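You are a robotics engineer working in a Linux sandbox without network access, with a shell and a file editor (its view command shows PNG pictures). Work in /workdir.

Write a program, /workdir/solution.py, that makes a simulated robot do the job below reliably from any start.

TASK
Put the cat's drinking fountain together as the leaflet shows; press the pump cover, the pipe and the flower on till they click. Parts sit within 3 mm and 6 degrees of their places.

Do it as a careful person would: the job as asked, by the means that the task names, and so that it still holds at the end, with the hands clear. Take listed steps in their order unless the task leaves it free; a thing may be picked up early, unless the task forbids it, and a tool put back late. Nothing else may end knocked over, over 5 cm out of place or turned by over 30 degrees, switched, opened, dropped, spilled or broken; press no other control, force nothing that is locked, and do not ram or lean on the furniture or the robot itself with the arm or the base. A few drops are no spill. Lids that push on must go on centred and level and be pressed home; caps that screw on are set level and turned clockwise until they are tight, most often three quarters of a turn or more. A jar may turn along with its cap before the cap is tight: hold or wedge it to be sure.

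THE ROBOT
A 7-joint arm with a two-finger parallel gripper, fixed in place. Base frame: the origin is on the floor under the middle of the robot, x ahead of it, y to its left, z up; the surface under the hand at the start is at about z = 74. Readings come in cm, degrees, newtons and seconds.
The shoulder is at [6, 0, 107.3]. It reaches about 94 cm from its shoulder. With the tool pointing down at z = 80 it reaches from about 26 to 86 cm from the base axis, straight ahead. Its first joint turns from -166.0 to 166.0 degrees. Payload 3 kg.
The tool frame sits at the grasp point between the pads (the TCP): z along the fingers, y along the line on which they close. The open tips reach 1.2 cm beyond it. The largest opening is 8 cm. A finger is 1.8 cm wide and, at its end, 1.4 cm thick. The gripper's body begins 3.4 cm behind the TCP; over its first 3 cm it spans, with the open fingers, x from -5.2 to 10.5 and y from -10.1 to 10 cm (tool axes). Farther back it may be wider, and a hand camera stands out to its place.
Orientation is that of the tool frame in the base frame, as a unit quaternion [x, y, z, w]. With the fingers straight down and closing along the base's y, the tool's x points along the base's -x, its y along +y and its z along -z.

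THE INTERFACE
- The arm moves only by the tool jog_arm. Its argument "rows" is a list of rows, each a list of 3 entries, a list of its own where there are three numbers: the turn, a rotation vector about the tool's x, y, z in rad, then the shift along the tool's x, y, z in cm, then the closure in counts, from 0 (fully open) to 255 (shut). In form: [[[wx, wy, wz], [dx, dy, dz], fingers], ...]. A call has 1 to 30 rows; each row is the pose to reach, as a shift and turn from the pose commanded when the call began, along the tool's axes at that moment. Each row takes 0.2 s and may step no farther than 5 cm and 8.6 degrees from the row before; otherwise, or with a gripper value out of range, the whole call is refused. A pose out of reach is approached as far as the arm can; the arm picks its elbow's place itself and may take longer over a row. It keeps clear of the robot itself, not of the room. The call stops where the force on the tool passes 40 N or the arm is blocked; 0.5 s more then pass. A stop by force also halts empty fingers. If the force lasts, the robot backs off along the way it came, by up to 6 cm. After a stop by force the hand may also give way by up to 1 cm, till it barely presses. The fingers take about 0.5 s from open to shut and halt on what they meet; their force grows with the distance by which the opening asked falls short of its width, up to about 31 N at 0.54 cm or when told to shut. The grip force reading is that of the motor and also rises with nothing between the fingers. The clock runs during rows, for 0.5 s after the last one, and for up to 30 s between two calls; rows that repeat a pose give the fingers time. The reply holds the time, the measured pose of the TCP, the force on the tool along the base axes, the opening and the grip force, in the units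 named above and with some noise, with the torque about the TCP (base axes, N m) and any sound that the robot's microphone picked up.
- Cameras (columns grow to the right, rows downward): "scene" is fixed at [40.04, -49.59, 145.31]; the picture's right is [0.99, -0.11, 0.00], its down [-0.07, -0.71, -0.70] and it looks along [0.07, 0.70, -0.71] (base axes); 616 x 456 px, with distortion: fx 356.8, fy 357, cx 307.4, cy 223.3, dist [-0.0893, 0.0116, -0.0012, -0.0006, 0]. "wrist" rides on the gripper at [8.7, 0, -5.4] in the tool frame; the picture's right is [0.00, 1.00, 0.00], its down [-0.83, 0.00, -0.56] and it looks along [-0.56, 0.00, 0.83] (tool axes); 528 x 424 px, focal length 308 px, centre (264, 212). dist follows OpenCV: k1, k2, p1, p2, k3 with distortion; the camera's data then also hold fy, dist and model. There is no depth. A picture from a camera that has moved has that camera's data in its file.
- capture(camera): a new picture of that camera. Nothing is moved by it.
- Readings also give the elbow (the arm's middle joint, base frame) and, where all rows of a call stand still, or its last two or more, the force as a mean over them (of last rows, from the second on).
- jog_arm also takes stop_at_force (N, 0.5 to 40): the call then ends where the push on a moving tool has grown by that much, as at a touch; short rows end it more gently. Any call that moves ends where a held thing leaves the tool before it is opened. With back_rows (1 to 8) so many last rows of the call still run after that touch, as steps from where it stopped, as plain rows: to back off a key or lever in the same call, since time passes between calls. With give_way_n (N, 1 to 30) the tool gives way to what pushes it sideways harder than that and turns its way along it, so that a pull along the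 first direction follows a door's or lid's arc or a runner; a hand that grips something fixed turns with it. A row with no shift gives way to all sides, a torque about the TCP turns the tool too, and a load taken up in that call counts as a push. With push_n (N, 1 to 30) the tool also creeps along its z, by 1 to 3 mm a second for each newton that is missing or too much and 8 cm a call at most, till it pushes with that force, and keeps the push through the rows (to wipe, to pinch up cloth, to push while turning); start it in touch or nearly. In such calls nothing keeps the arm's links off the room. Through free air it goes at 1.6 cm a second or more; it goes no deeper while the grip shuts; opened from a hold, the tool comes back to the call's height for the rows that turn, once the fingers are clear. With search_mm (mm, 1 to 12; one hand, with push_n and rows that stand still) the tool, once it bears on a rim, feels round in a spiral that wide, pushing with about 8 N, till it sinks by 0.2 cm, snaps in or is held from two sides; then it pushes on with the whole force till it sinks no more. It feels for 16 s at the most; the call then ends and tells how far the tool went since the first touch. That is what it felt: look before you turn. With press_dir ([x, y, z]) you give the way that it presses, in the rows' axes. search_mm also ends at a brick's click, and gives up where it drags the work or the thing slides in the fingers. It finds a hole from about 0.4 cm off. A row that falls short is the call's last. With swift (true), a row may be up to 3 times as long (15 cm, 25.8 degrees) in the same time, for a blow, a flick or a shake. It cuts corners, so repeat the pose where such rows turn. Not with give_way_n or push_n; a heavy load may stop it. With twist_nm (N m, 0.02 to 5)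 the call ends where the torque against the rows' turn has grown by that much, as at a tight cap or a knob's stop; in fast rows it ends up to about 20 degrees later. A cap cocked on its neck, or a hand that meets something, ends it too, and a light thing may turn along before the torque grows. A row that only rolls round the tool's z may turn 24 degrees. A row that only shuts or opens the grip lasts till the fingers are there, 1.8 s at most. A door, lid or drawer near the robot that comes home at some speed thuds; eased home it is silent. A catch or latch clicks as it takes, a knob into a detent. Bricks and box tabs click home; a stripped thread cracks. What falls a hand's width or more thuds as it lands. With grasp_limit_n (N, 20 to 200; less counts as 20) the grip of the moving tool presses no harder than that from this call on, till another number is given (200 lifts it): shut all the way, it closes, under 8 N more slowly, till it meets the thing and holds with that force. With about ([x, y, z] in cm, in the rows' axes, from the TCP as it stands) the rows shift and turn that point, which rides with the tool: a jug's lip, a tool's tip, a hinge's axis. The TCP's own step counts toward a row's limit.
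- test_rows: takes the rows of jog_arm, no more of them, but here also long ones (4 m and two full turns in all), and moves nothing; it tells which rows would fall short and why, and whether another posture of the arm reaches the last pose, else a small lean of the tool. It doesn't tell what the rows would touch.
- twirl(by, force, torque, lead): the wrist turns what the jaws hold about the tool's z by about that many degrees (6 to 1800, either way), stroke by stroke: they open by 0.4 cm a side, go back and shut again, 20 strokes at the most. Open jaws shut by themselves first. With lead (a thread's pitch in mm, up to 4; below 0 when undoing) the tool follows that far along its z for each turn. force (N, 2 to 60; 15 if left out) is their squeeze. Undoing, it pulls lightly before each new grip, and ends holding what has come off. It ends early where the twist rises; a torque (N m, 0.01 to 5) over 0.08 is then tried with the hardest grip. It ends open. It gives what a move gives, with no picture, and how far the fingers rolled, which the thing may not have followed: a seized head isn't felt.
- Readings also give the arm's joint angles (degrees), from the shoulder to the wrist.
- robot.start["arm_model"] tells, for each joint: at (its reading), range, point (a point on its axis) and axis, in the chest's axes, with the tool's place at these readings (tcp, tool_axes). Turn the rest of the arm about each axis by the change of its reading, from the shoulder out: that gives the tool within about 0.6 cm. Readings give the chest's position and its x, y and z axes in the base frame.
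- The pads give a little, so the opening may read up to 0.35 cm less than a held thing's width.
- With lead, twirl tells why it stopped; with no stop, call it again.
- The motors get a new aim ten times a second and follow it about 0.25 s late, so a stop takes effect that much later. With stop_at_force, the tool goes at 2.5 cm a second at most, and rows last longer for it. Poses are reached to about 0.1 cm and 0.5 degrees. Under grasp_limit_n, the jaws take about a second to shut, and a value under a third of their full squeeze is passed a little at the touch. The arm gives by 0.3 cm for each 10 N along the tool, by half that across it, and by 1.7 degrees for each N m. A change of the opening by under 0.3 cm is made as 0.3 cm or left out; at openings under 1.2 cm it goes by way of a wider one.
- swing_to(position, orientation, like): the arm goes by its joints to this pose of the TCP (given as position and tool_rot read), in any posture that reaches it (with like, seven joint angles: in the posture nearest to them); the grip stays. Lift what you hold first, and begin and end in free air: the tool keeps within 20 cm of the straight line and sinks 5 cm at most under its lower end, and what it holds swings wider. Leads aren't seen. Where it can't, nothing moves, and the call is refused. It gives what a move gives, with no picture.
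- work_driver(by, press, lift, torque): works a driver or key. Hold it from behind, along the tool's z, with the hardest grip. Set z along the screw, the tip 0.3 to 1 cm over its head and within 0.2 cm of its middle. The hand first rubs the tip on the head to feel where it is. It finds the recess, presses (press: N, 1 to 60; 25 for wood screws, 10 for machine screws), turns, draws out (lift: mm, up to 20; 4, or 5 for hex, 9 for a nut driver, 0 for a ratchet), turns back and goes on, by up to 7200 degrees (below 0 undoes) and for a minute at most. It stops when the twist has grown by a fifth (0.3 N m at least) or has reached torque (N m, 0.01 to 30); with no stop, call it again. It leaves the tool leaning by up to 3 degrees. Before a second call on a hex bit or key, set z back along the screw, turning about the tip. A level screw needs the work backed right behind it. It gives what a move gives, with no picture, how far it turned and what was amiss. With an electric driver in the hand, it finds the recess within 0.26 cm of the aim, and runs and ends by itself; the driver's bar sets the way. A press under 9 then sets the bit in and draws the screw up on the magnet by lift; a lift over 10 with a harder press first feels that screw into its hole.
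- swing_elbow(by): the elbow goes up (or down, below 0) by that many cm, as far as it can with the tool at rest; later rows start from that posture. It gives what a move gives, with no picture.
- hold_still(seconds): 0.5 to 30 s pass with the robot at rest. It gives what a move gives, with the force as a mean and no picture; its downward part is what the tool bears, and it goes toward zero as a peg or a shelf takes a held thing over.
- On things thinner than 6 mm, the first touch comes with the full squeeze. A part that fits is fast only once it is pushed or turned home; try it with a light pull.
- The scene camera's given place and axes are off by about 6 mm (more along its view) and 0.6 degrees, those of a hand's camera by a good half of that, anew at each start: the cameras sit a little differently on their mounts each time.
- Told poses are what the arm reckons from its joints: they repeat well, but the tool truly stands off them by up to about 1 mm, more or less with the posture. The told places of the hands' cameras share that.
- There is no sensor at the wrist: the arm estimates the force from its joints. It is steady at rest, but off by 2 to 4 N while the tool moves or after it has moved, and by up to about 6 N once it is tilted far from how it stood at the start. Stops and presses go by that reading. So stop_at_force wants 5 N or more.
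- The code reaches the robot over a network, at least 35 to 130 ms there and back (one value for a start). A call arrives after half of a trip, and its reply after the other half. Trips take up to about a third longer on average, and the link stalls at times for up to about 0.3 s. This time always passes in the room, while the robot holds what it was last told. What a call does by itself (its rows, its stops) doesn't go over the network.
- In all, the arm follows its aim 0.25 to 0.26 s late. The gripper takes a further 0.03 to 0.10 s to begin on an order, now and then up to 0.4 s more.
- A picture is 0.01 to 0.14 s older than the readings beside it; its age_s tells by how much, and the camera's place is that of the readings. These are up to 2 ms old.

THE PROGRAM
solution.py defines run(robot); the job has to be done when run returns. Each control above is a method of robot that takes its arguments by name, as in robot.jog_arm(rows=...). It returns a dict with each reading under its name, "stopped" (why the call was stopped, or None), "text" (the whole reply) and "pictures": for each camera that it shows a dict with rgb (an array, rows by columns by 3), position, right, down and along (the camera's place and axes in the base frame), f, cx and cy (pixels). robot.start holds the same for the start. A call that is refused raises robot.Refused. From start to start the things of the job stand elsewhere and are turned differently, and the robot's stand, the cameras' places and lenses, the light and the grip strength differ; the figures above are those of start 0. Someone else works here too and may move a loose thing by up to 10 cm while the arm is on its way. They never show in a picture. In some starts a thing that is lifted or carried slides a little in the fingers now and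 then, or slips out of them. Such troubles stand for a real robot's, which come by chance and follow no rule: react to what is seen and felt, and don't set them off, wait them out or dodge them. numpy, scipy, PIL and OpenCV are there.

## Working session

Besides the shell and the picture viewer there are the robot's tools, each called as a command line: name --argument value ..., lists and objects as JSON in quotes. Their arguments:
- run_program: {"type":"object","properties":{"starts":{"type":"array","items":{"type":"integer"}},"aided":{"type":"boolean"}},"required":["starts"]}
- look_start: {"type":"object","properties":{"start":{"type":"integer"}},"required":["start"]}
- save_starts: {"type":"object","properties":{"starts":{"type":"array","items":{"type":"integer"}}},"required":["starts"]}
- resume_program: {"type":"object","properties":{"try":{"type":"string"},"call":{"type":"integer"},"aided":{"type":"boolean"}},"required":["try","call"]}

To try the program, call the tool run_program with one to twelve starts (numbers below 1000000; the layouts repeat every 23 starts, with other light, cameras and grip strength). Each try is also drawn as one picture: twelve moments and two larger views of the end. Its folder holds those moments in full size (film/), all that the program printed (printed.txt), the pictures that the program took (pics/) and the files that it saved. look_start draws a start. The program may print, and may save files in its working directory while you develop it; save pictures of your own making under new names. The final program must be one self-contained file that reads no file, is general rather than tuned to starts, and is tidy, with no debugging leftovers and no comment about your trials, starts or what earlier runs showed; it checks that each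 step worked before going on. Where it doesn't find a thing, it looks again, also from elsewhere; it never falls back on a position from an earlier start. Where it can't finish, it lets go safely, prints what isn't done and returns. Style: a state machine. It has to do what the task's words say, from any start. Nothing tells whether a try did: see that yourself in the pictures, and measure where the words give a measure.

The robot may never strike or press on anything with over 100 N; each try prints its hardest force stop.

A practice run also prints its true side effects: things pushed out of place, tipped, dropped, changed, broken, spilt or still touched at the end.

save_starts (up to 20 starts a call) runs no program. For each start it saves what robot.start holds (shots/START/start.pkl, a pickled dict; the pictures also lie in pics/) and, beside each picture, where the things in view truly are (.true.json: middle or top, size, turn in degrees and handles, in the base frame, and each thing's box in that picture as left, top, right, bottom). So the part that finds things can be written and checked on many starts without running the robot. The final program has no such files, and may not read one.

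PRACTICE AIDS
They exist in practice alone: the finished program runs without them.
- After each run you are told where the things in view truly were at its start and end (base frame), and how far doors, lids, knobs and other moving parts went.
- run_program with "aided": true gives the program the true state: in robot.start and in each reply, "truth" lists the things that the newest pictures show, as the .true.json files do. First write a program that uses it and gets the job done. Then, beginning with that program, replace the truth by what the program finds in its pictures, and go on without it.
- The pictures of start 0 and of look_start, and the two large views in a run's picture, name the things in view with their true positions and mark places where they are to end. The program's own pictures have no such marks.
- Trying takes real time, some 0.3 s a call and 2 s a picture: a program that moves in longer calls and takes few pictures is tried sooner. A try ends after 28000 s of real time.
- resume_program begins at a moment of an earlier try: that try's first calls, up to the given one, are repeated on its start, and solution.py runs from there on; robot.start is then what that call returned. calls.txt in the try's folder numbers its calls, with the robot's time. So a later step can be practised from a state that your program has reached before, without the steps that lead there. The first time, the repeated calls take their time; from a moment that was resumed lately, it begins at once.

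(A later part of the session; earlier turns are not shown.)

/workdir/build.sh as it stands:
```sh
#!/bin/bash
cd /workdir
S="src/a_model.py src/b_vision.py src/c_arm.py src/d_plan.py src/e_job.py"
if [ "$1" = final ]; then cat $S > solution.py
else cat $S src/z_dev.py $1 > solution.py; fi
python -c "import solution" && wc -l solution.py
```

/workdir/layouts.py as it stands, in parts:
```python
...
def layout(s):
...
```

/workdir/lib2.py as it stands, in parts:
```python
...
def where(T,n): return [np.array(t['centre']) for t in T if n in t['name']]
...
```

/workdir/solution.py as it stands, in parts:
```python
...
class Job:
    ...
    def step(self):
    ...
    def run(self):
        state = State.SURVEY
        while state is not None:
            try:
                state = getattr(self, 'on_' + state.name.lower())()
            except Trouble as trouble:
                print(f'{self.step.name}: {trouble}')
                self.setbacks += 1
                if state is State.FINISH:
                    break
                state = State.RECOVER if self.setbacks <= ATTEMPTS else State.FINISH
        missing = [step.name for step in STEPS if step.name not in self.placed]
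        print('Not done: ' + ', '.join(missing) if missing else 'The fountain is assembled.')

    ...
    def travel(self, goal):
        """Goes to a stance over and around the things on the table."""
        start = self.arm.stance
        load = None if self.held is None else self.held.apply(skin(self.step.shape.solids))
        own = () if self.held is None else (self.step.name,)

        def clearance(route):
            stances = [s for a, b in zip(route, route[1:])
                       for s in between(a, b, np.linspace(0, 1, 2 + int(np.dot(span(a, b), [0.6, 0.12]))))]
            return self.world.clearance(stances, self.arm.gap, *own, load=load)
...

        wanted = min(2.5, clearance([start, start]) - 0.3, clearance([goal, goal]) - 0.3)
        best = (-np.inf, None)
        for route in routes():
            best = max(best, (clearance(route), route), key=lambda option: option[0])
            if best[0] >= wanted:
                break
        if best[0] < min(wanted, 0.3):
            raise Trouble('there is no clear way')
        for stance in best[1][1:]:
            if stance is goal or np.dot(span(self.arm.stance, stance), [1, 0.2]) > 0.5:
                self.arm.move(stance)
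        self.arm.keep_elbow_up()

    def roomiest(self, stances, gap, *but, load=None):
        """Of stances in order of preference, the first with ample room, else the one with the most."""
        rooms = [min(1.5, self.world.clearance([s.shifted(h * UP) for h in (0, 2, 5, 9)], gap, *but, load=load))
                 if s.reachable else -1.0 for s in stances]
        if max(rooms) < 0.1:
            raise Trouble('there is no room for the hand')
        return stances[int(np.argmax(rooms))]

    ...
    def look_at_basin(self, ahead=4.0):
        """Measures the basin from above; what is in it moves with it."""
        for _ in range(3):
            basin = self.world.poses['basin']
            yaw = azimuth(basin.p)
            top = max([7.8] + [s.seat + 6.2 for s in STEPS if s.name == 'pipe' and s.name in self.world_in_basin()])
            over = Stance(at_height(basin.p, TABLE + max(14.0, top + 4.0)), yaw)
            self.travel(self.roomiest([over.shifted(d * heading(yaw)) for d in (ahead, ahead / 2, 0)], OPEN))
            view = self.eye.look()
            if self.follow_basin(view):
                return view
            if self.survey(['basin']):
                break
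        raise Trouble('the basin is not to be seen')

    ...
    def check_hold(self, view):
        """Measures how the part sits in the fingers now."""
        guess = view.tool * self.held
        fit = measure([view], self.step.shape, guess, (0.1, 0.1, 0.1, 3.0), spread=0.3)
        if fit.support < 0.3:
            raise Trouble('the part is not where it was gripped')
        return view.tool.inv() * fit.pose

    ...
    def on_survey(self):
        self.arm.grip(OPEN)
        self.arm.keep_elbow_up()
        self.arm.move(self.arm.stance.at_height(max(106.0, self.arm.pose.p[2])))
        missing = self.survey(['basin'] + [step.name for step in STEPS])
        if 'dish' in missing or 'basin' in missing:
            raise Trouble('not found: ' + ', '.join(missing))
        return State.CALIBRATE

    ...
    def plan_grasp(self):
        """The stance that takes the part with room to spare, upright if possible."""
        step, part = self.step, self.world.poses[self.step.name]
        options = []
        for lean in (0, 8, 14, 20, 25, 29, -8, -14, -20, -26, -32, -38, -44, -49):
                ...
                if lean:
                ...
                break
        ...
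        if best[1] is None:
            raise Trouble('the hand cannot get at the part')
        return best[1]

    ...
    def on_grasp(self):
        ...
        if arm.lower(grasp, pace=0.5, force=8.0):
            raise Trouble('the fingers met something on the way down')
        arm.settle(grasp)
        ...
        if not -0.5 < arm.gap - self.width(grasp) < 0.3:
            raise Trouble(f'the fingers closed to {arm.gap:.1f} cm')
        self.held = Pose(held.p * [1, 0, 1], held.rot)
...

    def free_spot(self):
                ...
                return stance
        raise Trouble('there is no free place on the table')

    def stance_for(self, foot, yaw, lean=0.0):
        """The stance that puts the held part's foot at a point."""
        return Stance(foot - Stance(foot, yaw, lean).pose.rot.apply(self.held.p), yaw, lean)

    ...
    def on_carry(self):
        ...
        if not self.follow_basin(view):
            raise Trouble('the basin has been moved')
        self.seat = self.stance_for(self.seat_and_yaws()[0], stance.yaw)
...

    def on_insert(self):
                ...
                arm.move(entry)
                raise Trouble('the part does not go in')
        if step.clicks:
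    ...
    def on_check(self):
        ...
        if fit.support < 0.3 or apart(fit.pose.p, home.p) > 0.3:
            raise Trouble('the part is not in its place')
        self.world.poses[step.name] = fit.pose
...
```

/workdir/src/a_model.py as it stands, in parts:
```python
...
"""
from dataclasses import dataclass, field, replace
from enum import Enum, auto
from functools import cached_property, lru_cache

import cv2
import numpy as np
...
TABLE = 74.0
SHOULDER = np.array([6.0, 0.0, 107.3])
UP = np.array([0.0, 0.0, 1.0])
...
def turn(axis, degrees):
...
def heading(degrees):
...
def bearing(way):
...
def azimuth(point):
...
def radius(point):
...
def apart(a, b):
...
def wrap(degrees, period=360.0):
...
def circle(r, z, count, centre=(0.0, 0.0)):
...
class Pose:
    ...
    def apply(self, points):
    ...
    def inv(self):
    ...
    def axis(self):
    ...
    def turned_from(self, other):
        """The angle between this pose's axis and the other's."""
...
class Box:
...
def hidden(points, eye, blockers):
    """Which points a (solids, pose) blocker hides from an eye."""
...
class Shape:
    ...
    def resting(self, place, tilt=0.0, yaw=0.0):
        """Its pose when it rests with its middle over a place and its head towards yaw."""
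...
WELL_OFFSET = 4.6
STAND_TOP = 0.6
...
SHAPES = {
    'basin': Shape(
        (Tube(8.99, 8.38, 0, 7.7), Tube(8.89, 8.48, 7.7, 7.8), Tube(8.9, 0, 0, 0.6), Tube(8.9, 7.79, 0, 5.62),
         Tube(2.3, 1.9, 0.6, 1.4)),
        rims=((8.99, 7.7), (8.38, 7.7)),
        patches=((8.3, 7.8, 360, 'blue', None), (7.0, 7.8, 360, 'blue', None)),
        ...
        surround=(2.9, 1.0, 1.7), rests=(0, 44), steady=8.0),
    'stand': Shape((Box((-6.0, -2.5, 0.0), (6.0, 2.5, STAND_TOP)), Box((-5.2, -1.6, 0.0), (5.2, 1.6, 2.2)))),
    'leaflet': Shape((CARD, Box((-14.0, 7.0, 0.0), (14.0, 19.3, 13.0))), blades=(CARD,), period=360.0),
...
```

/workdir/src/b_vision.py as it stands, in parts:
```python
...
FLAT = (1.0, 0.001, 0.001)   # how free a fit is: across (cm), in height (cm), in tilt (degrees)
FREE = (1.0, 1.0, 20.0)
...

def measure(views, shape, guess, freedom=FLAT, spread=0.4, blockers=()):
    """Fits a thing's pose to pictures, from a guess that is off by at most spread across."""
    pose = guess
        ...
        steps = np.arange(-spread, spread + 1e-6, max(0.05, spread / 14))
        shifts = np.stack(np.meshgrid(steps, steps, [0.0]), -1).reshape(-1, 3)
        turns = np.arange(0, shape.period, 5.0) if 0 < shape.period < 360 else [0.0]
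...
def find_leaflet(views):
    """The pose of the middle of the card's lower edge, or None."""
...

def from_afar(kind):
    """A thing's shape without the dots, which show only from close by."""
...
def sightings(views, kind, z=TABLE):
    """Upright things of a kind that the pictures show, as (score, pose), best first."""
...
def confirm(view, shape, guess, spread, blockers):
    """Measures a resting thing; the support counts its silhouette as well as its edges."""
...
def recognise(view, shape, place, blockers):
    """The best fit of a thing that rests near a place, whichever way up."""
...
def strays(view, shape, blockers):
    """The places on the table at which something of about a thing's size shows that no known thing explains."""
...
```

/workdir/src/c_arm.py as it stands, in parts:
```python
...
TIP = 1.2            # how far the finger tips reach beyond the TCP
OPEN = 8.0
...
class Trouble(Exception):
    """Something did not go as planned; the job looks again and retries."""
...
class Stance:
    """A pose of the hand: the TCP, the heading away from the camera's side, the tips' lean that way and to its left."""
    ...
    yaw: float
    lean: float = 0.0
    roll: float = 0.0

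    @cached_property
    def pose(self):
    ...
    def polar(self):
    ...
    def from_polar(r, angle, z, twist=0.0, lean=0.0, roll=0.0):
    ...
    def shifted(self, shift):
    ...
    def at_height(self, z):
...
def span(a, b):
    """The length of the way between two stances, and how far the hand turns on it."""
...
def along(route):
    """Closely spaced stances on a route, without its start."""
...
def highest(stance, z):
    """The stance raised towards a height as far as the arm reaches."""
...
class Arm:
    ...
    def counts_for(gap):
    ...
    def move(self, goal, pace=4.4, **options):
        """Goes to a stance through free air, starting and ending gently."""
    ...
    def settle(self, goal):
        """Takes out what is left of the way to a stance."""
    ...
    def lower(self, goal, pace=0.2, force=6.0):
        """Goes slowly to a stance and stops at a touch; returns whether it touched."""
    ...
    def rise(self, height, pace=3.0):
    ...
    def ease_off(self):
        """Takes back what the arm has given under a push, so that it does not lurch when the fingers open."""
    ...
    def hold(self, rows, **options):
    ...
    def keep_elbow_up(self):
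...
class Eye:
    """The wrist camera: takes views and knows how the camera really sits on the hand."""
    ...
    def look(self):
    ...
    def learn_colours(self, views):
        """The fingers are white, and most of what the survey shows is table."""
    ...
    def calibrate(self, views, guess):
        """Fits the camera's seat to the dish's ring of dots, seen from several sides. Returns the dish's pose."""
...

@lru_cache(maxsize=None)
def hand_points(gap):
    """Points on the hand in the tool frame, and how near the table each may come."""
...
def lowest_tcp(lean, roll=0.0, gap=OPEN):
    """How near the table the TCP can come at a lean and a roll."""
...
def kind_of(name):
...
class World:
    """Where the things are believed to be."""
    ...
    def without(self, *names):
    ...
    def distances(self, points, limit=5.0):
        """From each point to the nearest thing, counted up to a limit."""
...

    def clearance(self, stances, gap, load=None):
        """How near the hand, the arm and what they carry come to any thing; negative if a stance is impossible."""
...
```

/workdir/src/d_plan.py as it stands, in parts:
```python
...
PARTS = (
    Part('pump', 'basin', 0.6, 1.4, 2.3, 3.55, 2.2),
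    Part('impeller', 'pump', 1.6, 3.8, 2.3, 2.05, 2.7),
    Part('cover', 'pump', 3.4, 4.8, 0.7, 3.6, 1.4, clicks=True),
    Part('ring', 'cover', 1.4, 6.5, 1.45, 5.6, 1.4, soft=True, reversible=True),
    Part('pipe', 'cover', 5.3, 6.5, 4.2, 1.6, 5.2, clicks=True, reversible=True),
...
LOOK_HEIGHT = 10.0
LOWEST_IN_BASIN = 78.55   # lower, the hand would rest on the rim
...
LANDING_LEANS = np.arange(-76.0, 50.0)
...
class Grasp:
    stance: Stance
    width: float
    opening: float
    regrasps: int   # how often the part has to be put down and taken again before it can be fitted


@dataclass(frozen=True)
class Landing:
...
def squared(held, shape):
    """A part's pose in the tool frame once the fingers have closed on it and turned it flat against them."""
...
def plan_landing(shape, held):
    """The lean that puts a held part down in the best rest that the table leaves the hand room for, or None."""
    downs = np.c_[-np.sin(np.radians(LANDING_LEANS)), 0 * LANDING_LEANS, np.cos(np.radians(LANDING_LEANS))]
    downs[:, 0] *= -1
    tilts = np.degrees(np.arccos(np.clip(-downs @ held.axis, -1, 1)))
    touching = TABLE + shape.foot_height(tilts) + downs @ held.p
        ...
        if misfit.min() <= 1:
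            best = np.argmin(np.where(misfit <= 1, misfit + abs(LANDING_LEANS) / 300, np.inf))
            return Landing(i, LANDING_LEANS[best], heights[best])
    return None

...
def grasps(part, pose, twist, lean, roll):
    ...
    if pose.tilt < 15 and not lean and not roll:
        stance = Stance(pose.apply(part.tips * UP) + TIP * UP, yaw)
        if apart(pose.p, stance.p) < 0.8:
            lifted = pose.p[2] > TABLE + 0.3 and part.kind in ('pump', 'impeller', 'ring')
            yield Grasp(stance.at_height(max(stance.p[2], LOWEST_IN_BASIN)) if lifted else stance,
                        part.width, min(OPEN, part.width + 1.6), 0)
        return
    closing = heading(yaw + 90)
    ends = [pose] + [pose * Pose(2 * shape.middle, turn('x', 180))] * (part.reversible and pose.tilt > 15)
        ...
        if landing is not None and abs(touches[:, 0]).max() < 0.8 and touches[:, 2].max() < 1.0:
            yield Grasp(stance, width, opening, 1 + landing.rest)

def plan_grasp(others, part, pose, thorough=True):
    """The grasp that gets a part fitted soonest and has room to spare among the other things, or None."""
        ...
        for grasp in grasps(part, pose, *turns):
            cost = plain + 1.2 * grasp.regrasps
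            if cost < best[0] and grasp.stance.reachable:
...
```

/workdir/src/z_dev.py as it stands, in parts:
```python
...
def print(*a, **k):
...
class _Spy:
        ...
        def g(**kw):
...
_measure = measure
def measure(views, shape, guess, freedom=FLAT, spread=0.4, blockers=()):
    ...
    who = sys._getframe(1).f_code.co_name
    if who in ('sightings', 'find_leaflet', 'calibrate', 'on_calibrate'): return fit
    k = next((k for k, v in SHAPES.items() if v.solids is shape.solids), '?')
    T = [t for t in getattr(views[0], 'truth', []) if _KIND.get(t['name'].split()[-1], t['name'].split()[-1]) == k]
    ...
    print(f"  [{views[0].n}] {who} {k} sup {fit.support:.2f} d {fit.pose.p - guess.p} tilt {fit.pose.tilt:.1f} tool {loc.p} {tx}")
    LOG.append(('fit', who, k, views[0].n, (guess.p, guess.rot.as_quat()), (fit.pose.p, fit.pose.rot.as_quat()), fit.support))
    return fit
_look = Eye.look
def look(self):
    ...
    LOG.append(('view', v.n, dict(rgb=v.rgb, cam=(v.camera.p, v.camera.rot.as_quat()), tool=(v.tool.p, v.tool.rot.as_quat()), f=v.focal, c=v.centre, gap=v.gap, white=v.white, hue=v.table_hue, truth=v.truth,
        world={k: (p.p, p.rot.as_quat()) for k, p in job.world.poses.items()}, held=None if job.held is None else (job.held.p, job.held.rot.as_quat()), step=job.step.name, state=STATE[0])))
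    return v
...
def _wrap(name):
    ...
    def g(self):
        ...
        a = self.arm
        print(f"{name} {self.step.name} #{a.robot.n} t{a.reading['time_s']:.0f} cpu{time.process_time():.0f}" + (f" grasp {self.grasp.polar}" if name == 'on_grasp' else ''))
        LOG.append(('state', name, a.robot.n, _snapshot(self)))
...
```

```bash
cd /workdir; python - <<'EOF'
import pickle
st=pickle.load(open('shots/0/start.pkl','rb'))
print([ (j['range']) for j in (st['arm_model']['joints'] if 'joints' in st['arm_model'] else [])], list(st['arm_model']))
s=open('src/d_plan.py').read()
s=s.replace('''    downs = np.c_[-np.sin(np.radians(LANDING_LEANS)), 0 * LANDING_LEANS, np.cos(np.radians(LANDING_LEANS))]
    downs[:, 0] *= -1
''','''    downs = heading(LANDING_LEANS)[:, [1, 2, 0]]
''')
s=s.replace('''    stance: Stance
    width: float
    opening: float
    regrasps: int   # how often the part has to be put down and taken again before it can be fitted
''','''    stance: Stance
    pose: Pose          # of the part
    width: float
    opening: float
    regrasps: int = 0   # how often the part has to be put down and taken again before it can be fitted
    strain: float = 0.0
''')
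s=s.replace('''    lean: float
    tcp_height: float
''','''    lean: float
    tcp_height: float
    strain: float   # grows as the part stands less true and the hand leans more
''')
s=s.replace('''            best = np.argmin(np.where(misfit <= 1, misfit + abs(LANDING_LEANS) / 300, np.inf))
            return Landing(i, LANDING_LEANS[best], heights[best])
''','''            strains = np.where(misfit <= 1, 0.5 * misfit + abs(LANDING_LEANS) / 200, np.inf)
            best = strains.argmin()
            return Landing(i, LANDING_LEANS[best], heights[best], strains[best])
''')
i=s.index("        stance = Stance(pose.apply(part.tips"); j=s.index("    closing = heading(yaw + 90)")
s=s[:i]+'''        stance = Stance(pose.apply(part.tips * UP) + TIP * UP, yaw)
        if pose.p[2] > TABLE + 0.3:
            stance = stance.at_height(max(stance.p[2], LOWEST_IN_BASIN))
        yield Grasp(stance, pose, part.width, min(OPEN, part.width + 1.6))
        return
'''+s[j:]
s=s.replace("yield Grasp(stance, width, opening, 1 + landing.rest)","yield Grasp(stance, pose, width, opening, 1 + landing.rest, landing.strain)")
s=s.replace("cost = plain + 1.2 * grasp.regrasps","cost = plain + 1.2 * grasp.regrasps + grasp.strain")
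open('src/d_plan.py','w').write(s)

s=open('src/a_model.py').read()
s=s.replace("Box((-5.2, -1.6, 0.0), (5.2, 1.6, 2.2))","Box((-5.2, -1.6, 1.0), (5.2, 1.6, 2.2))")
open('src/a_model.py','w').write(s)

s=open('src/c_arm.py').read()
s=s.replace('''    def clearance(self, stances''','''    def floor(self, place):
        """The point of the table, or of a flat thing on it, that lies under a place."""
        probes = at_height(place, TABLE) + np.arange(0, 0.95, 0.05)[:, None] * UP
        return probes[np.flatnonzero(self.distances(probes) < 0.01).max(initial=0)]

    def clearance(self, stances''')
open('src/c_arm.py','w').write(s)

s=open('src/b_vision.py').read()
s=s.replace('''def measure(views, shape, guess, freedom=FLAT, spread=0.4, blockers=()):
    """Fits a thing's pose to pictures, from a guess that is off by at most spread across."""''','''def measure(views, shape, guess, freedom=FLAT, spread=0.4, blockers=(), plane=np.eye(3)[:2]):
    """Fits a thing's pose to pictures, from a guess that is off by at most spread in a plane."""''')
s=s.replace("shifts = np.stack(np.meshgrid(steps, steps, [0.0]), -1).reshape(-1, 3)","shifts = np.stack(np.meshgrid(steps, steps), -1).reshape(-1, 2) @ plane")
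s=s.replace("def from_afar(kind):","@lru_cache(maxsize=None)\ndef from_afar(kind):")
open('src/b_vision.py','w').write(s)
EOF
cat > src/e_job.py <<'EOF'


# ---------------------------------------------------------------- the job

SWEEPS = ((52, -20, 0), (58, -12, 12), (40, -25, -12))   # radius, lean and offset of the looks over the table
SWEEP_ANGLES = np.array([-50, -25, 0, 25, 50, 72])
SURVEY_HEIGHT = 106.0
CRUISE = 92.0        # the TCP's height on the way
CARRY_PACE = 2.6     # cm per row
SETBACKS = 8         # allowed for one part
APPROACHES = 16      # likewise


class State(Enum):
    SURVEY = auto()
    CALIBRATE = auto()
    NEXT = auto()
    SEARCH = auto()
    APPROACH = auto()
    GRASP = auto()
    SET_DOWN = auto()
    CARRY = auto()
    INSERT = auto()
    CHECK = auto()
    RECOVER = auto()
    FINISH = auto()


class Job:
    def __init__(self, robot):
        self.arm = Arm(robot)
        self.eye = Eye(self.arm)
        self.world = World()
        self.survey_views = []
        self.spots = None        # points of the table top among the things
        self.placed = []         # names of the parts that are home
        self.part = PARTS[0]     # the one that is due, or one that is in its way
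        self.last_place = None   # where it was last known to be
        self.setbacks = self.approaches = 0
        self.grasp = None
        self.held = None         # its pose in the tool frame
        self.seat_yaw = None     # the hand's yaw for fitting it

    @property
    def due(self):
        return PARTS[min(len(self.placed), len(PARTS) - 1)]

    @property
    def load(self):
        return None if self.held is None else self.held.apply(self.part.shape.points)

    def run(self):
        state = State.SURVEY
        while state is not None:
            try:
                state = getattr(self, 'on_' + state.name.lower())()
            except Trouble as trouble:
                print(f'{self.part.name}: {trouble}')
                self.setbacks += 1
                if state is State.FINISH:
                    break
                state = State.RECOVER if self.setbacks <= SETBACKS else State.FINISH
        missing = [part.name for part in PARTS if part.name not in self.placed]
        print('Not done: ' + ', '.join(missing) if missing else 'The fountain is assembled.')

    # ------------------------------------------------------------ getting about

    def room(self, stances):
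        return self.world.clearance(stances, self.arm.gap if self.held else OPEN, self.load)

    def travel(self, goal):
        """Goes to a stance over and around the things on the table."""
        start = self.arm.stance

        def routes():
            if span(start, goal)[0] < 20:
                yield [start, goal]
            for z in (goal.p[2], CRUISE, CRUISE + 6):
                ends = [highest(s, z) for s in (start, goal)]
                yield [start, *ends, goal]
                for r in (72, 64, 54) if z >= CRUISE else ():
                    inner = [Stance.from_polar(min(r, e.polar[0]), e.polar[1], max(z, e.p[2]), *e.polar[3:])
                             for e in ends]
                    yield [start, ends[0], *inner, ends[1], goal]
                    upright = [Stance.from_polar(*s.polar[:4]) for s in inner]
                    yield [start, ends[0], inner[0], *upright, inner[1], ends[1], goal]

        wanted = max(0.05, min(2.3, self.room([start]), self.room([goal])) - 0.3)
        best = (-np.inf, None)
        for route in routes():
            best = max(best, (self.room(along(route)), route), key=lambda option: option[0])
            if best[0] >= wanted:
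                break
        if best[0] < min(wanted, 0.3):
            raise Trouble('there is no clear way')
        self.follow(best[1][1:])
        self.arm.keep_elbow_up()

    def follow(self, stances):
        for stance in stances:
            if np.dot(span(self.arm.stance, stance), [1, 0.2]) > 0.3:
                self.arm.move(stance, *[CARRY_PACE] * (self.held is not None))

    def carry_low(self, end):
        """Takes the held part towards a point, low and over bare table, where a fall does no harm."""
        start, size = self.arm.stance, self.part.shape.size
        first, vias, last = (np.array([[radius(p), azimuth(p)] for p in points])
                             for points in ([start.p], self.spots, [end]))
        shares = np.linspace(0, 1, 14)[:, None, None]
        ways = np.concatenate([first + shares * (vias - first), vias + shares * (last - vias)])
        ways = ways[..., :1] * heading(ways[..., 1]) + at_height(SHOULDER, TABLE + 0.6)
        gaps = self.world.distances(ways.reshape(-1, 3), size + 4).reshape(ways.shape[:2]) - size
        risks = 1 + 6 * np.clip(1 - gaps[1:] / 4, 0, 1)
        via = vias[(np.linalg.norm(np.diff(ways, axis=0), axis=2) * risks).sum(0).argmin()]

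        def clear_stretch(lift):
            z = start.p[2] - start.pose.apply(self.load)[:, 2].min() + TABLE + lift
            route = [start]
            for r, angle in (first[0], via, last[0]):
                leg = along([route[-1], Stance.from_polar(r, angle, z, *start.polar[3:])])
                clear = list(takewhile(lambda s: self.room([s]) > wanted, leg))
                route += clear[-1:]
                if len(clear) < len(leg):
                    break
            return route

        wanted = min(1.5, self.room([start]) - 0.2)
        low, high = clear_stretch(2.2), clear_stretch(4.7)
        if wanted > 0:
            self.follow((high if apart(high[-1].p, end) < apart(low[-1].p, end) - 6 else low)[1:])

    def roomiest(self, stances):
        """Of stances in order of preference, the first with ample room, else the one with the most."""
        rooms = [min(1.5, self.room([s, s.shifted(3 * UP)])) for s in stances]
        if max(rooms) < 0.1:
            raise Trouble('there is no room for the hand')
        return stances[int(np.argmax(rooms))]

    # ------------------------------------------------------------ looking

    def blockers(self, view, *but):
        held = [] if self.held is None else [(self.part.shape.solids, view.tool * self.held)]
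        return self.world.without('stand', *but).blockers + held

    def sweep(self, r, lean, offset):
        """Views of the whole table."""
        angles = SWEEP_ANGLES + offset
        for angle in angles if azimuth(self.arm.pose.p) < angles.mean() else angles[::-1]:
            self.travel(Stance.from_polar(r, angle, SURVEY_HEIGHT, lean=lean))
            yield self.eye.look()

    def views_of(self, place, distance, count):
        """Views of a place from several sides."""
        point = place + 1.2 * UP
        for twist in (0, 90, -90, 45, -45, 135, 180):
            for lean in (-10, 0, 12, 24, -30):
                stance = Stance(point, azimuth(point) + twist, lean)
                stance = stance.shifted(point - (stance.pose * self.eye.mount).apply(distance * UP))
                eye = stance.pose.apply(self.eye.mount.p)
                if count and self.room([stance]) > 1.5 and not hidden(point[None] + UP, eye, self.world.blockers)[0]:
                    self.travel(stance)
                    count -= 1
                    yield self.eye.look()
                    break

    def take_stock(self, views, names):
        """Assigns the named upright things to what the pictures show; returns those that were not found."""
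        places, scores = [], {}
        for kind in {kind_of(name) for name in names}:
            for score, pose in sightings(views, kind, TABLE + STAND_TOP * (kind == 'pipe')):
                if score > 0.15:
                    place = next((i for i, p in enumerate(places) if apart(p, pose.p) < 3.0), len(places))
                    places += [pose.p] * (place == len(places))
                    scores.setdefault((kind, place), (score, pose))
        table = np.array([[scores.get((kind_of(name), i), (0.0,))[0] for i in range(len(places))] for name in names])
        missing = list(names)
        for row, place in zip(*linear_sum_assignment(table.reshape(len(names), -1), maximize=True)):
            if table[row, place] > 0:
                self.world.poses[names[row]] = scores[kind_of(names[row]), place][1]
                missing.remove(names[row])
        return missing

    def inspect(self, place):
        """Looks from close by for the part at a place; returns its pose or None."""
        for view in self.views_of(place, 19.0, 2):
            if self.part.kind == 'pipe':
                self.find_stand([view], place)
            fit = recognise(view, self.part.shape, self.world.floor(place), self.blockers(view))
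            if fit.support > 0.4:
                return fit.pose
        return None

    def find_stand(self, views, near):
        stand = find_stand(views, near)
        if stand is not None:
            self.world.poses['stand'] = stand

    def in_basin(self):
        basin = self.world.poses['basin']
        return [name for name, pose in self.world.poses.items() if name != 'basin' and apart(pose.p, basin.p) < 8]

    def move_basin(self, shift):
        for name in [*self.in_basin(), 'basin']:
            self.world.poses[name] = self.world.poses[name].shifted(shift * [1, 1, 0])

    def basin_shift(self, view):
        """How far the basin stands from where it was, or None; once the dish hides its rim, the dish tells."""
        name = 'dish' if 'dish' in self.in_basin() else 'basin'
        known = self.world.poses[name]
        fit = measure([view], SHAPES[name], known, FREE if name == 'dish' else FLAT, 1.0, self.blockers(view, name))
        return fit.pose.p - known.p if fit.support > 0.45 else None

    def look_at_basin(self, twist=0.0):
        """Measures the basin from above, finding it anew if it is gone; what is in it moves with it."""
        for sweep in (*SWEEPS, None):
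            basin = self.world.poses['basin']
            over = Stance(at_height(basin.p, TABLE + (16.5 if 'pipe' in self.in_basin() else 14.0)),
                          azimuth(basin.p) + twist)
            self.travel(self.roomiest([over.shifted(d * heading(over.yaw)) for d in (3.5, 2, 0, -2)]))
            view = self.eye.look()
            shift = self.basin_shift(view)
            if shift is not None:
                self.move_basin(shift)
                return view
            if sweep is not None:
                views = list(self.sweep(*sweep))
                found = sightings(views, 'dish', TABLE + 7.2) if 'dish' in self.in_basin() else sightings(views, 'basin')
                if found and found[0][0] > 0.15:
                    self.move_basin(found[0][1].p - basin.p)
        raise Trouble('the basin is not to be seen')

    def check_hold(self, view):
        """Measures how the part sits in the fingers now."""
        shape, plane = self.part.shape, view.tool.rot.as_matrix().T[[0, 2]]
        fit = measure([view], shape, view.tool * self.held, (0.1, 0.1, 3.0), 0.25, plane=plane)
        if fit.support < 0.55:
            guesses = [view.tool * Pose(np.zeros(3), turn('y', a)) * self.held for a in (0, -8, 8, -18, 18)]
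            fits = [measure([view], shape, guess, (0.5, 0.5, 8.0), 1.2, plane=plane) for guess in guesses]
            fit = max([replace(fit, support=fit.support + 0.08), *fits], key=lambda f: f.support)
        if fit.support < 0.4:
            raise Trouble('the part is not to be seen in the fingers')
        held = view.tool.inv() * fit.pose
        if np.linalg.norm(held.p - self.held.p) > 0.1 or held.turned_from(self.held) > 2.5:
            self.held = held

    # ------------------------------------------------------------ handling

    def stance_for(self, foot, yaw, lean):
        """The stance that puts the held part's foot at a point."""
        return Stance(foot - Stance(foot, yaw, lean).pose.rot.apply(self.held.p), yaw, lean)

    def let_go(self, gap):
        self.arm.ease_off()
        self.world.poses[self.part.name] = self.arm.pose * self.held
        self.held = None
        self.arm.grip(gap)

    def in_the_way(self):
        """A loose part without which the hand could get at the one that is due."""
        pose = self.world.poses[self.due.name]
        for other in PARTS[len(self.placed) + 1:]:
            if other.name in self.world.poses and apart(self.world.poses[other.name].p, pose.p) < other.shape.size + 12:
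                if plan_grasp(self.world.without(self.due.name, other.name), self.due, pose):
                    return other
        raise Trouble('the hand cannot get at the part')

    def free_spot(self, landing):
        """Where to put the held part down so that the next grasp is a better one: the stance and the part's pose."""
        part, now = self.part, self.arm.stance
        due = self.world.poses.get(self.due.name)
        rim = circle(part.shape.size, 0.6, 16)
        for spot in sorted(self.spots, key=lambda s: apart(s, self.last_place)):
            gap = self.world.distances(np.vstack([rim, 0.5 * rim]) + spot).min()
            if gap < (1.5 if part.wide else 4.0) or (due is not None and apart(spot, due.p) < part.shape.size + 14):
                continue
            for twist in sorted((now.polar[3], -90, -60, 0, 60, 90, 120, 180), key=lambda t: abs(t - now.polar[3])):
                stance = Stance(at_height(spot, landing.tcp_height), azimuth(spot) + twist, landing.lean)
                if self.world.clearance([stance.shifted(h * UP) for h in (0.05, 3, 6)], OPEN) < 1.5:
                    continue
                pose = stance.pose * self.held
                pose = part.shape.resting(at_height(pose.apply(part.shape.middle), TABLE),
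                                          part.shape.rests[landing.rest], bearing(pose.axis) if landing.rest else pose.yaw)
                grasp = plan_grasp(self.world, part, pose, thorough=False)
                if grasp is not None and grasp.regrasps <= landing.rest:
                    return stance, pose
                if not landing.rest:
                    break
        raise Trouble('there is no free place on the table')

    def put_down(self):
        part, arm = self.part, self.arm
        landing = plan_landing(part.shape, self.held)
        if landing is None:
            raise Trouble('the part cannot be put down as it is held')
        stance, pose = self.free_spot(landing)
        self.carry_low(stance.p)
        self.travel(stance.shifted(3.0 * UP))
        with suppress(Trouble):
            self.check_hold(self.eye.look())
        update = plan_landing(part.shape, self.held)
        if update is not None and update.rest == landing.rest and abs(update.lean - landing.lean) < 15:
            stance = replace(stance, lean=update.lean).at_height(update.tcp_height)
        arm.move(stance.shifted(2.0 * UP))
        if arm.lower(stance.shifted(-0.08 * UP), pace=0.15) and arm.pose.p[2] > stance.p[2] + 1.2:
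            self.spots = [spot for spot in self.spots if apart(spot, stance.p) > part.shape.size + 5]
            raise Trouble('the place is not free')
        self.let_go(self.grasp.opening)
        self.world.poses[part.name] = pose
        arm.rise(6.0, pace=2.0)

    def home(self):
        """Where the due part's foot is to end."""
        part = self.due
        base = self.world.poses[part.onto]
        if part.kind != 'filter':
            return at_height(base.p, TABLE + part.seat)
        wells = [base.apply([side * WELL_OFFSET, 0, 0]) for side in (1, -1)]
        filled = [self.world.poses[name].p for name in self.placed if kind_of(name) == 'filter']
        well = max(wells, key=lambda w: min([apart(w, p) for p in filled], default=radius(w)))
        return at_height(well, TABLE + part.seat)

    def aim(self, height):
        """The stance that holds the part level with its foot over its home, at a height over the table."""
        nominal = self.part.tips + TIP
        lean = bearing(-self.held.axis[[2, 0]])
        grip = self.held.apply(nominal * UP)
        if abs(lean) > 8 or abs(grip[0]) > 0.7 or not -0.35 < grip[2] < 0.5:
            raise Trouble('the part has slid in the fingers')
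        return self.stance_for(at_height(self.home(), TABLE + height), self.seat_yaw, lean * (abs(lean) > 1.5))

    def press_home(self, clicks):
        for push in (20, 26, 30):
            if self.arm.clicks == clicks:
                self.arm.hold(10, push_n=push)
        if self.arm.clicks == clicks:
            self.arm.ease_off()
            self.arm.lower(self.arm.stance.shifted(-1.3 * UP), pace=0.06, force=32.0)
        if self.arm.clicks == clicks:
            raise Trouble('it does not click')

    # ------------------------------------------------------------ the states

    def on_survey(self):
        self.arm.grip(OPEN)
        self.arm.keep_elbow_up()
        self.arm.rise(SURVEY_HEIGHT - self.arm.pose.p[2])
        self.world, self.survey_views = World(), []
        for sweep in SWEEPS:
            self.survey_views += self.sweep(*sweep)
            if self.eye.white is None:
                self.eye.learn_colours(self.survey_views)
            leaflet = find_leaflet(self.survey_views)
            if leaflet is not None:
                self.world.poses['leaflet'] = leaflet
            missing = self.take_stock(self.survey_views, ['basin'] + [part.name for part in PARTS])
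            if not missing:
                break
        if 'dish' in missing or 'basin' in missing:
            raise Trouble('not found: ' + ', '.join(missing))
        return State.CALIBRATE

    def on_calibrate(self):
        dish, views = self.world.poses['dish'], []
        over = Stance(at_height(dish.p, TABLE + 11.0), azimuth(dish.p))
        high = over.shifted(7 * UP)
        turned = [[replace(over, yaw=over.yaw + twist).shifted(h * UP) for h in (0, 3, 6)] for twist in (-85, 0, 90)]
        for options in ([high.shifted(5 * heading(over.yaw)), high], *turned):
            self.travel(self.roomiest(options))
            views.append(self.eye.look())
        change, dish = self.eye.calibrate(views, dish)
        for view in self.survey_views:
            view.camera = view.camera * change
        for name, pose in list(self.world.poses.items()):
            nearest = min(self.survey_views, key=lambda v: abs(azimuth(v.tool.p) - azimuth(pose.p)))
            views, spread = (self.survey_views, 0.0) if name == 'leaflet' else ([nearest], 1.2)
            fit = measure(views, from_afar(kind_of(name)), pose, spread=spread)
            if fit.support > 0.4:
                self.world.poses[name] = fit.pose
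        self.world.poses['dish'] = dish
        if 'pipe' in self.world.poses:
            self.find_stand(self.survey_views, self.world.poses['pipe'].p)
        hull = cv2.convexHull(np.array([pose.p[:2] for pose in self.world.poses.values()], np.float32))
        grid = [at_height(SHOULDER + r * heading(a), TABLE) for r in np.arange(38, 78, 2.5) for a in range(-70, 84, 2)]
        self.spots = [p for p in grid if cv2.pointPolygonTest(hull, tuple(p[:2]), True) > -2]
        self.look_at_basin()
        return State.NEXT

    def on_next(self):
        if len(self.placed) == len(PARTS):
            return State.FINISH
        self.part, self.last_place = self.due, None
        self.setbacks = self.approaches = 0
        return State.APPROACH

    def on_search(self):
        """Looks for a lost part round its last place, then over the whole table."""
        part, near, tried = self.part, self.last_place, []
        self.arm.spread(OPEN)
        nearby = () if near is None else self.views_of(at_height(near, TABLE), 30.0, 3)
        for view in chain(nearby, *(self.sweep(*sweep) for sweep in SWEEPS)):
            shape, blockers = from_afar(part.kind), self.blockers(view)
            fits = [recognise(view, shape, place, blockers) for place in strays(view, shape, blockers)]
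            for fit in sorted(fits, key=lambda f: -f.support):
                place = at_height(fit.pose.apply(shape.middle), TABLE)
                if fit.support > 0.25 and all(apart(place, other) > 2.0 for other in tried):
                    tried.append(place)
                    pose = self.inspect(place)
                    if pose is not None:
                        self.world.poses[part.name] = pose
                        return State.APPROACH
        self.setbacks += 2
        raise Trouble('the part is nowhere to be seen')

    def on_approach(self):
        """Chooses a grasp and measures the part from right above it."""
        part = self.part
        if part.name not in self.world.poses:
            return State.SEARCH
        self.approaches += 1
        if self.approaches > APPROACHES:
            raise Trouble('the part cannot be taken upright')
        self.last_place = self.world.poses[part.name].p
        grasp = plan_grasp(self.world.without(part.name), part, self.world.poses[part.name])
        if grasp is None:
            self.part = self.in_the_way()
            return State.APPROACH
        self.arm.spread(OPEN)
        self.travel(grasp.stance.shifted(LOOK_HEIGHT * UP))
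        view = self.eye.look()
        blockers = self.blockers(view, part.name)
        fit = confirm(view, part.shape, grasp.pose, 1.2, blockers)
        if fit.support < 0.6:
            place = self.world.without(part.name).floor(grasp.pose.apply(part.shape.middle))
            other = recognise(view, part.shape, place, blockers)
            fit = other if other.support > fit.support + 0.08 else fit
        if fit.support < 0.4:
            del self.world.poses[part.name]
            return State.SEARCH
        self.world.poses[part.name] = fit.pose
        shift = fit.pose.apply(part.shape.middle) - grasp.pose.apply(part.shape.middle)
        if np.linalg.norm(shift) > 0.6 or fit.pose.turned_from(grasp.pose) > 6:
            return State.APPROACH
        self.grasp = replace(grasp, stance=grasp.stance.shifted(shift), pose=fit.pose)
        return State.GRASP

    def on_grasp(self):
        part, arm, grasp = self.part, self.arm, self.grasp
        del self.world.poses[part.name]
        arm.spread(grasp.opening)
        arm.move(grasp.stance.shifted(3.5 * UP))
        if arm.lower(grasp.stance, pace=0.5, force=8.0):
            raise Trouble('the fingers met something on the way down')
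        arm.settle(grasp.stance)
        view = self.eye.look()
        fit = measure([view], part.shape, grasp.pose, (0.03, 0.1, 0.001), spread=0.2)
        if fit.support < 0.35:
            raise Trouble('the part is no longer between the fingers')
        for gap in (grasp.width + 0.2, grasp.width - 0.3) if part.soft else (0.0,):
            arm.grip(gap)
        if not 0.8 < arm.gap < grasp.width + 0.3 or (not grasp.regrasps and arm.gap < grasp.width - 0.6):
            raise Trouble(f'the fingers closed to {arm.gap:.1f} cm')
        self.held = squared(view.tool.inv() * fit.pose, part.shape)
        arm.rise(2.2, pace=1.0)
        self.check_hold(self.eye.look())
        return State.SET_DOWN if grasp.regrasps or part is not self.due else State.CARRY

    def on_set_down(self):
        self.put_down()
        self.part = self.due
        if self.seat_yaw is not None:
            self.seat_yaw = None
            self.arm.spread(OPEN)
            self.look_at_basin()
        return State.APPROACH

    def on_carry(self):
        """Brings the part over its home and sees that the basin is still there."""
        part, home = self.part, self.home()
        twists = [0, 20, -20, 45, -45, 90, -90]
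        if part.kind == 'filter':
            twists = wrap(self.world.poses['tray'].yaw - azimuth(home), 180) + np.array([0, 180])
        foot = at_height(home, TABLE + max(part.entry, 7.8) + 2.0)
        hover = self.roomiest([self.stance_for(foot, azimuth(home) + twist, 0.0) for twist in twists])
        self.seat_yaw = hover.yaw
        self.carry_low(hover.p)
        self.travel(hover.shifted(3.0 * part.wide * heading(hover.yaw)))
        view = self.eye.look()
        self.check_hold(view)
        shift = self.basin_shift(view)
        if shift is None:
            raise Trouble('the basin has been moved')
        if np.linalg.norm(shift[:2]) > 0.2:
            self.move_basin(shift)
        return State.INSERT

    def on_insert(self):
        part, arm, clicks = self.part, self.arm, self.arm.clicks
        entry = self.aim(part.entry + 0.7)
        arm.move(entry.at_height(arm.pose.p[2]), CARRY_PACE)
        if arm.lower(entry, pace=0.5, force=8.0):
            raise Trouble('the part met something on the way down')
        self.check_hold(self.eye.look())
        arm.settle(self.aim(part.entry + 0.4))
        seat = self.aim(part.seat)
        depth = max(seat.p[2], LOWEST_IN_BASIN + 0.04 * abs(seat.lean))
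        bottom = max(seat.p[2] - 0.2, LOWEST_IN_BASIN + 0.04 * abs(seat.lean))
        slack = 0.3 if part.clicks else 0.18
        arm.lower(seat.at_height(bottom))
        if arm.pose.p[2] > depth + slack and not part.soft:
            arm.hold(3, push_n=9, search_mm=4)
            arm.lower(arm.stance.at_height(bottom))
        if arm.pose.p[2] > depth + slack + 0.05 and arm.clicks == clicks:
            raise Trouble('the part does not go in')
        if part.clicks:
            self.press_home(clicks)
        self.let_go(min(OPEN, part.width + 1.0))
        self.world.poses[part.name] = Pose(self.home(), turn('z', self.world.poses[part.name].yaw))
        self.seat_yaw = None
        arm.rise(4.0, pace=2.0)
        arm.spread(OPEN)
        return State.CHECK

    def on_check(self):
        """Sees that the part sits in its place, and measures what the next one goes on."""
        part, poses = self.part, self.world.poses
        twist = wrap(poses['tray'].yaw + 90 - azimuth(poses['basin'].p), 180) if part.kind == 'filter' else 0.0
        view = self.look_at_basin(twist)
        home, blockers = poses[part.name], self.blockers(view, part.name)
        fit = measure([view], part.shape, home, FREE if part.shape.dots else FLAT, 0.4, blockers)
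        if fit.support < 0.4 or np.linalg.norm(fit.pose.p - home.p) > 0.27 or fit.pose.tilt > 4:
            fit = measure([view], part.shape, home.shifted(0.5 * UP), (1.0, 0.5, 10.0), 1.5, blockers)
            poses[part.name], self.last_place = fit.pose, home.p
            if fit.support < 0.4:
                del poses[part.name]
            raise Trouble('the part is not in its place')
        poses[part.name] = fit.pose
        if part.kind == 'dish':
            pipe = measure([view], SHAPES['pipe'], poses['pipe'], FLAT, 0.25, self.blockers(view, 'pipe'))
            poses['pipe'] = pipe.pose if pipe.support > 0.5 else poses['pipe']
        self.placed.append(part.name)
        return State.NEXT

    def on_recover(self):
        """Backs away upwards; then puts down what is held, or goes for the part again."""
        arm = self.arm
        if self.spots is None:
            return State.SURVEY
        if self.held is not None and arm.gap < 0.6:
            self.held, self.last_place = None, arm.pose.p
        if self.held is None and 0.6 < arm.gap and arm.counts > arm.counts_for(arm.gap) + 3:
            arm.grip(min(OPEN, arm.gap + 1.2))
        arm.ease_off()
        over_basin = apart(arm.pose.p, self.world.poses['basin'].p) < 10
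        arm.rise(max(2.0, (CRUISE if over_basin else TABLE + 10) - arm.pose.p[2]), pace=2.0)
        if self.held is not None:
            return State.SET_DOWN
        self.part = self.due
        return State.APPROACH

    def on_finish(self):
        """Lets go of what is held, on a free place or else right where it is, and takes the hand away."""
        arm = self.arm
        if self.held is not None and arm.gap > 0.6:
            try:
                self.put_down()
            except Trouble:
                arm.lower(arm.stance.at_height(lowest_tcp(round(arm.stance.lean))), pace=0.4)
                self.let_go(min(OPEN, arm.gap + 1.2))
        arm.rise(max(2.0, CRUISE + 8 - arm.pose.p[2]))
        return None


def run(robot):
    Job(robot).run()
EOF
python - <<'EOF'
s=open('/workdir/src/a_model.py').read()
s=s.replace("from dataclasses import","from contextlib import suppress\nfrom dataclasses import").replace("from functools import cached_property, lru_cache\n","from functools import cached_property, lru_cache\nfrom itertools import chain, takewhile\n")
open('/workdir/src/a_model.py','w').write(s)
s=open('/workdir/src/z_dev.py').read()
s=s.replace("def measure(views, shape, guess, freedom=FLAT, spread=0.4, blockers=()):\n    fit = _measure(views, shape, guess, freedom, spread, blockers)","def measure(views, shape, guess, *a, **k):\n    fit = _measure(views, shape, guess, *a, **k)")
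s=s.replace("if who in ('sightings', 'find_leaflet', 'calibrate', 'on_calibrate'): return fit\n","if who not in ('sightings', 'find_leaflet', 'calibrate', 'on_calibrate', 'confirm'): _note(who, views, shape, guess, fit)\n    return fit\n_confirm = confirm\ndef confirm(view, shape, guess, *a):\n    fit = _confirm(view, shape, guess, *a)\n    if sys._getframe(1).f_code.co_name == 'on_approach': _note('on_find', [view], shape, guess, fit)\n    return fit\n_recognise = recognise\ndef recognise(view, shape, place, *a):\n    fit = _recognise(view, shape, place, *a); _note('recognise', [view], shape, Pose(place), fit); return fit\ndef _note(who, views, shape, guess, fit):\n")
s=s.replace("fit.support))\n    return fit\n","fit.support))\n")
s=s.replace("job.step.name","job.part.name").replace("self.step.name","self.part.name").replace("self.grasp.polar}","self.grasp.stance.polar} n{self.grasp.regrasps}")
open('/workdir/src/z_dev.py','w').write(s)
EOF
./build.sh; python -m pyflakes solution.py 2>/dev/null | head; cat > t7.py <<'EOF'
from lg import *
from layouts import layout
def world(st):
    W=World(); n=0
    for t in layout(st):
        k=kind(t); p=at_height(t['centre'],t['foot_top_z'][0])
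        if k=='leaflet': p=p-9.65*heading(t['yaw']+90)
        if k=='filter': n+=1; k=f'filter {n}'
        if k.split()[0] in SHAPES: W.poses[k]=Pose(p,turn('z',t['yaw']))
    return W
if __name__=='__main__':
  for st in range(12):
    W=world(st); out=[]
    for s in PARTS:
        t0=time.time(); pose=W.poses.pop(s.name); g=plan_grasp(W,s,pose)
        if g is None: out.append(f'{s.name} FAIL {time.time()-t0:.0f}s'); continue
        room=W.clearance([g.stance.shifted(h*UP) for h in (0,2,5,10)],g.opening); q=g.stance.polar
        if g.regrasps or room<1.3: out.append(f"{s.name} r{q[0]:.0f} tw{q[3]:.0f} l{q[4]:.0f} ro{q[5]:.0f} room{room:.1f} {time.time()-t0:.0f}s")
    print(st,out)
EOF
python t7.py
```

```text
[] ['at', 'range', 'point', 'axis', 'slides', 'tcp', 'tool_axes']
1884 solution.py
0 ['pump r81 tw0 l8 ro0 room5.0 1s']
1 ['pump r87 tw175 l-32 ro0 room2.8 2s', 'impeller r80 tw-0 l8 ro0 room5.0 1s']
2 ['cover r83 tw20 l14 ro0 room1.5 1s']
3 ['impeller r76 tw-70 l20 ro0 room1.8 3s', 'filter 2 FAIL 3s']
4 ['pump r84 tw-25 l20 ro0 room3.0 1s', 'cover r72 tw10 l0 ro0 room0.5 1s', 'flower r81 tw0 l8 ro0 room2.5 1s']
5 ['filter 1 r86 tw0 l25 ro0 room5.0 1s']
6 ['pipe r82 tw0 l8 ro0 room2.7 1s']
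7 ['pump r84 tw-5 l20 ro0 room2.6 1s', 'cover r69 tw-5 l-20 ro0 room1.4 2s']
8 ['pump r86 tw15 l28 ro0 room1.0 1s', 'impeller r78 tw-65 l0 ro0 room0.8 0s']
9 ['filter 2 r80 tw0 l8 ro0 room5.0 1s']
10 ['impeller r86 tw-25 l25 ro0 room1.6 2s', 'cover r66 tw135 l0 ro0 room1.1 1s', 'pipe r81 tw0 l8 ro0 room2.7 1s', 'filter 1 r87 tw0 l28 ro0 room3.9 1s']
11 ['cover r69 tw25 l-14 ro0 room0.5 10s', 'filter 1 r81 tw0 l8 ro0 room3.7 1s']
```

```bash
cd /workdir && ls src runs | head -80 && wc -l src/*.py && cat src/build.sh
```

```text
runs:
002_start1
003_start0
004_start0
005_start0
006_start0
006_start3
006_start4
006_start7
007_start0
007_start1
007_start10
007_start11
007_start2
007_start3
007_start4
007_start5
007_start6
007_start7
007_start8
007_start9
008_start5
009_start5
010_start5
011_start5
012_start5
013_start5
014_start5
015_start5
016_start0
017_start5
018_start5
019_start0
019_start5
019_start8
020_start0
020_start1
020_start10
020_start3
021_start2
021_start4
021_start5
021_start6
021_start7
021_start8

src:
a_model.py
b_vision.py
c_arm.py
d_plan.py
e_job.py
z_dev.py
  282 src/a_model.py
  445 src/b_vision.py
  350 src/c_arm.py
  145 src/d_plan.py
  574 src/e_job.py
   88 src/z_dev.py
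 1884 totalcat: src/build.sh: No such file or directory
```

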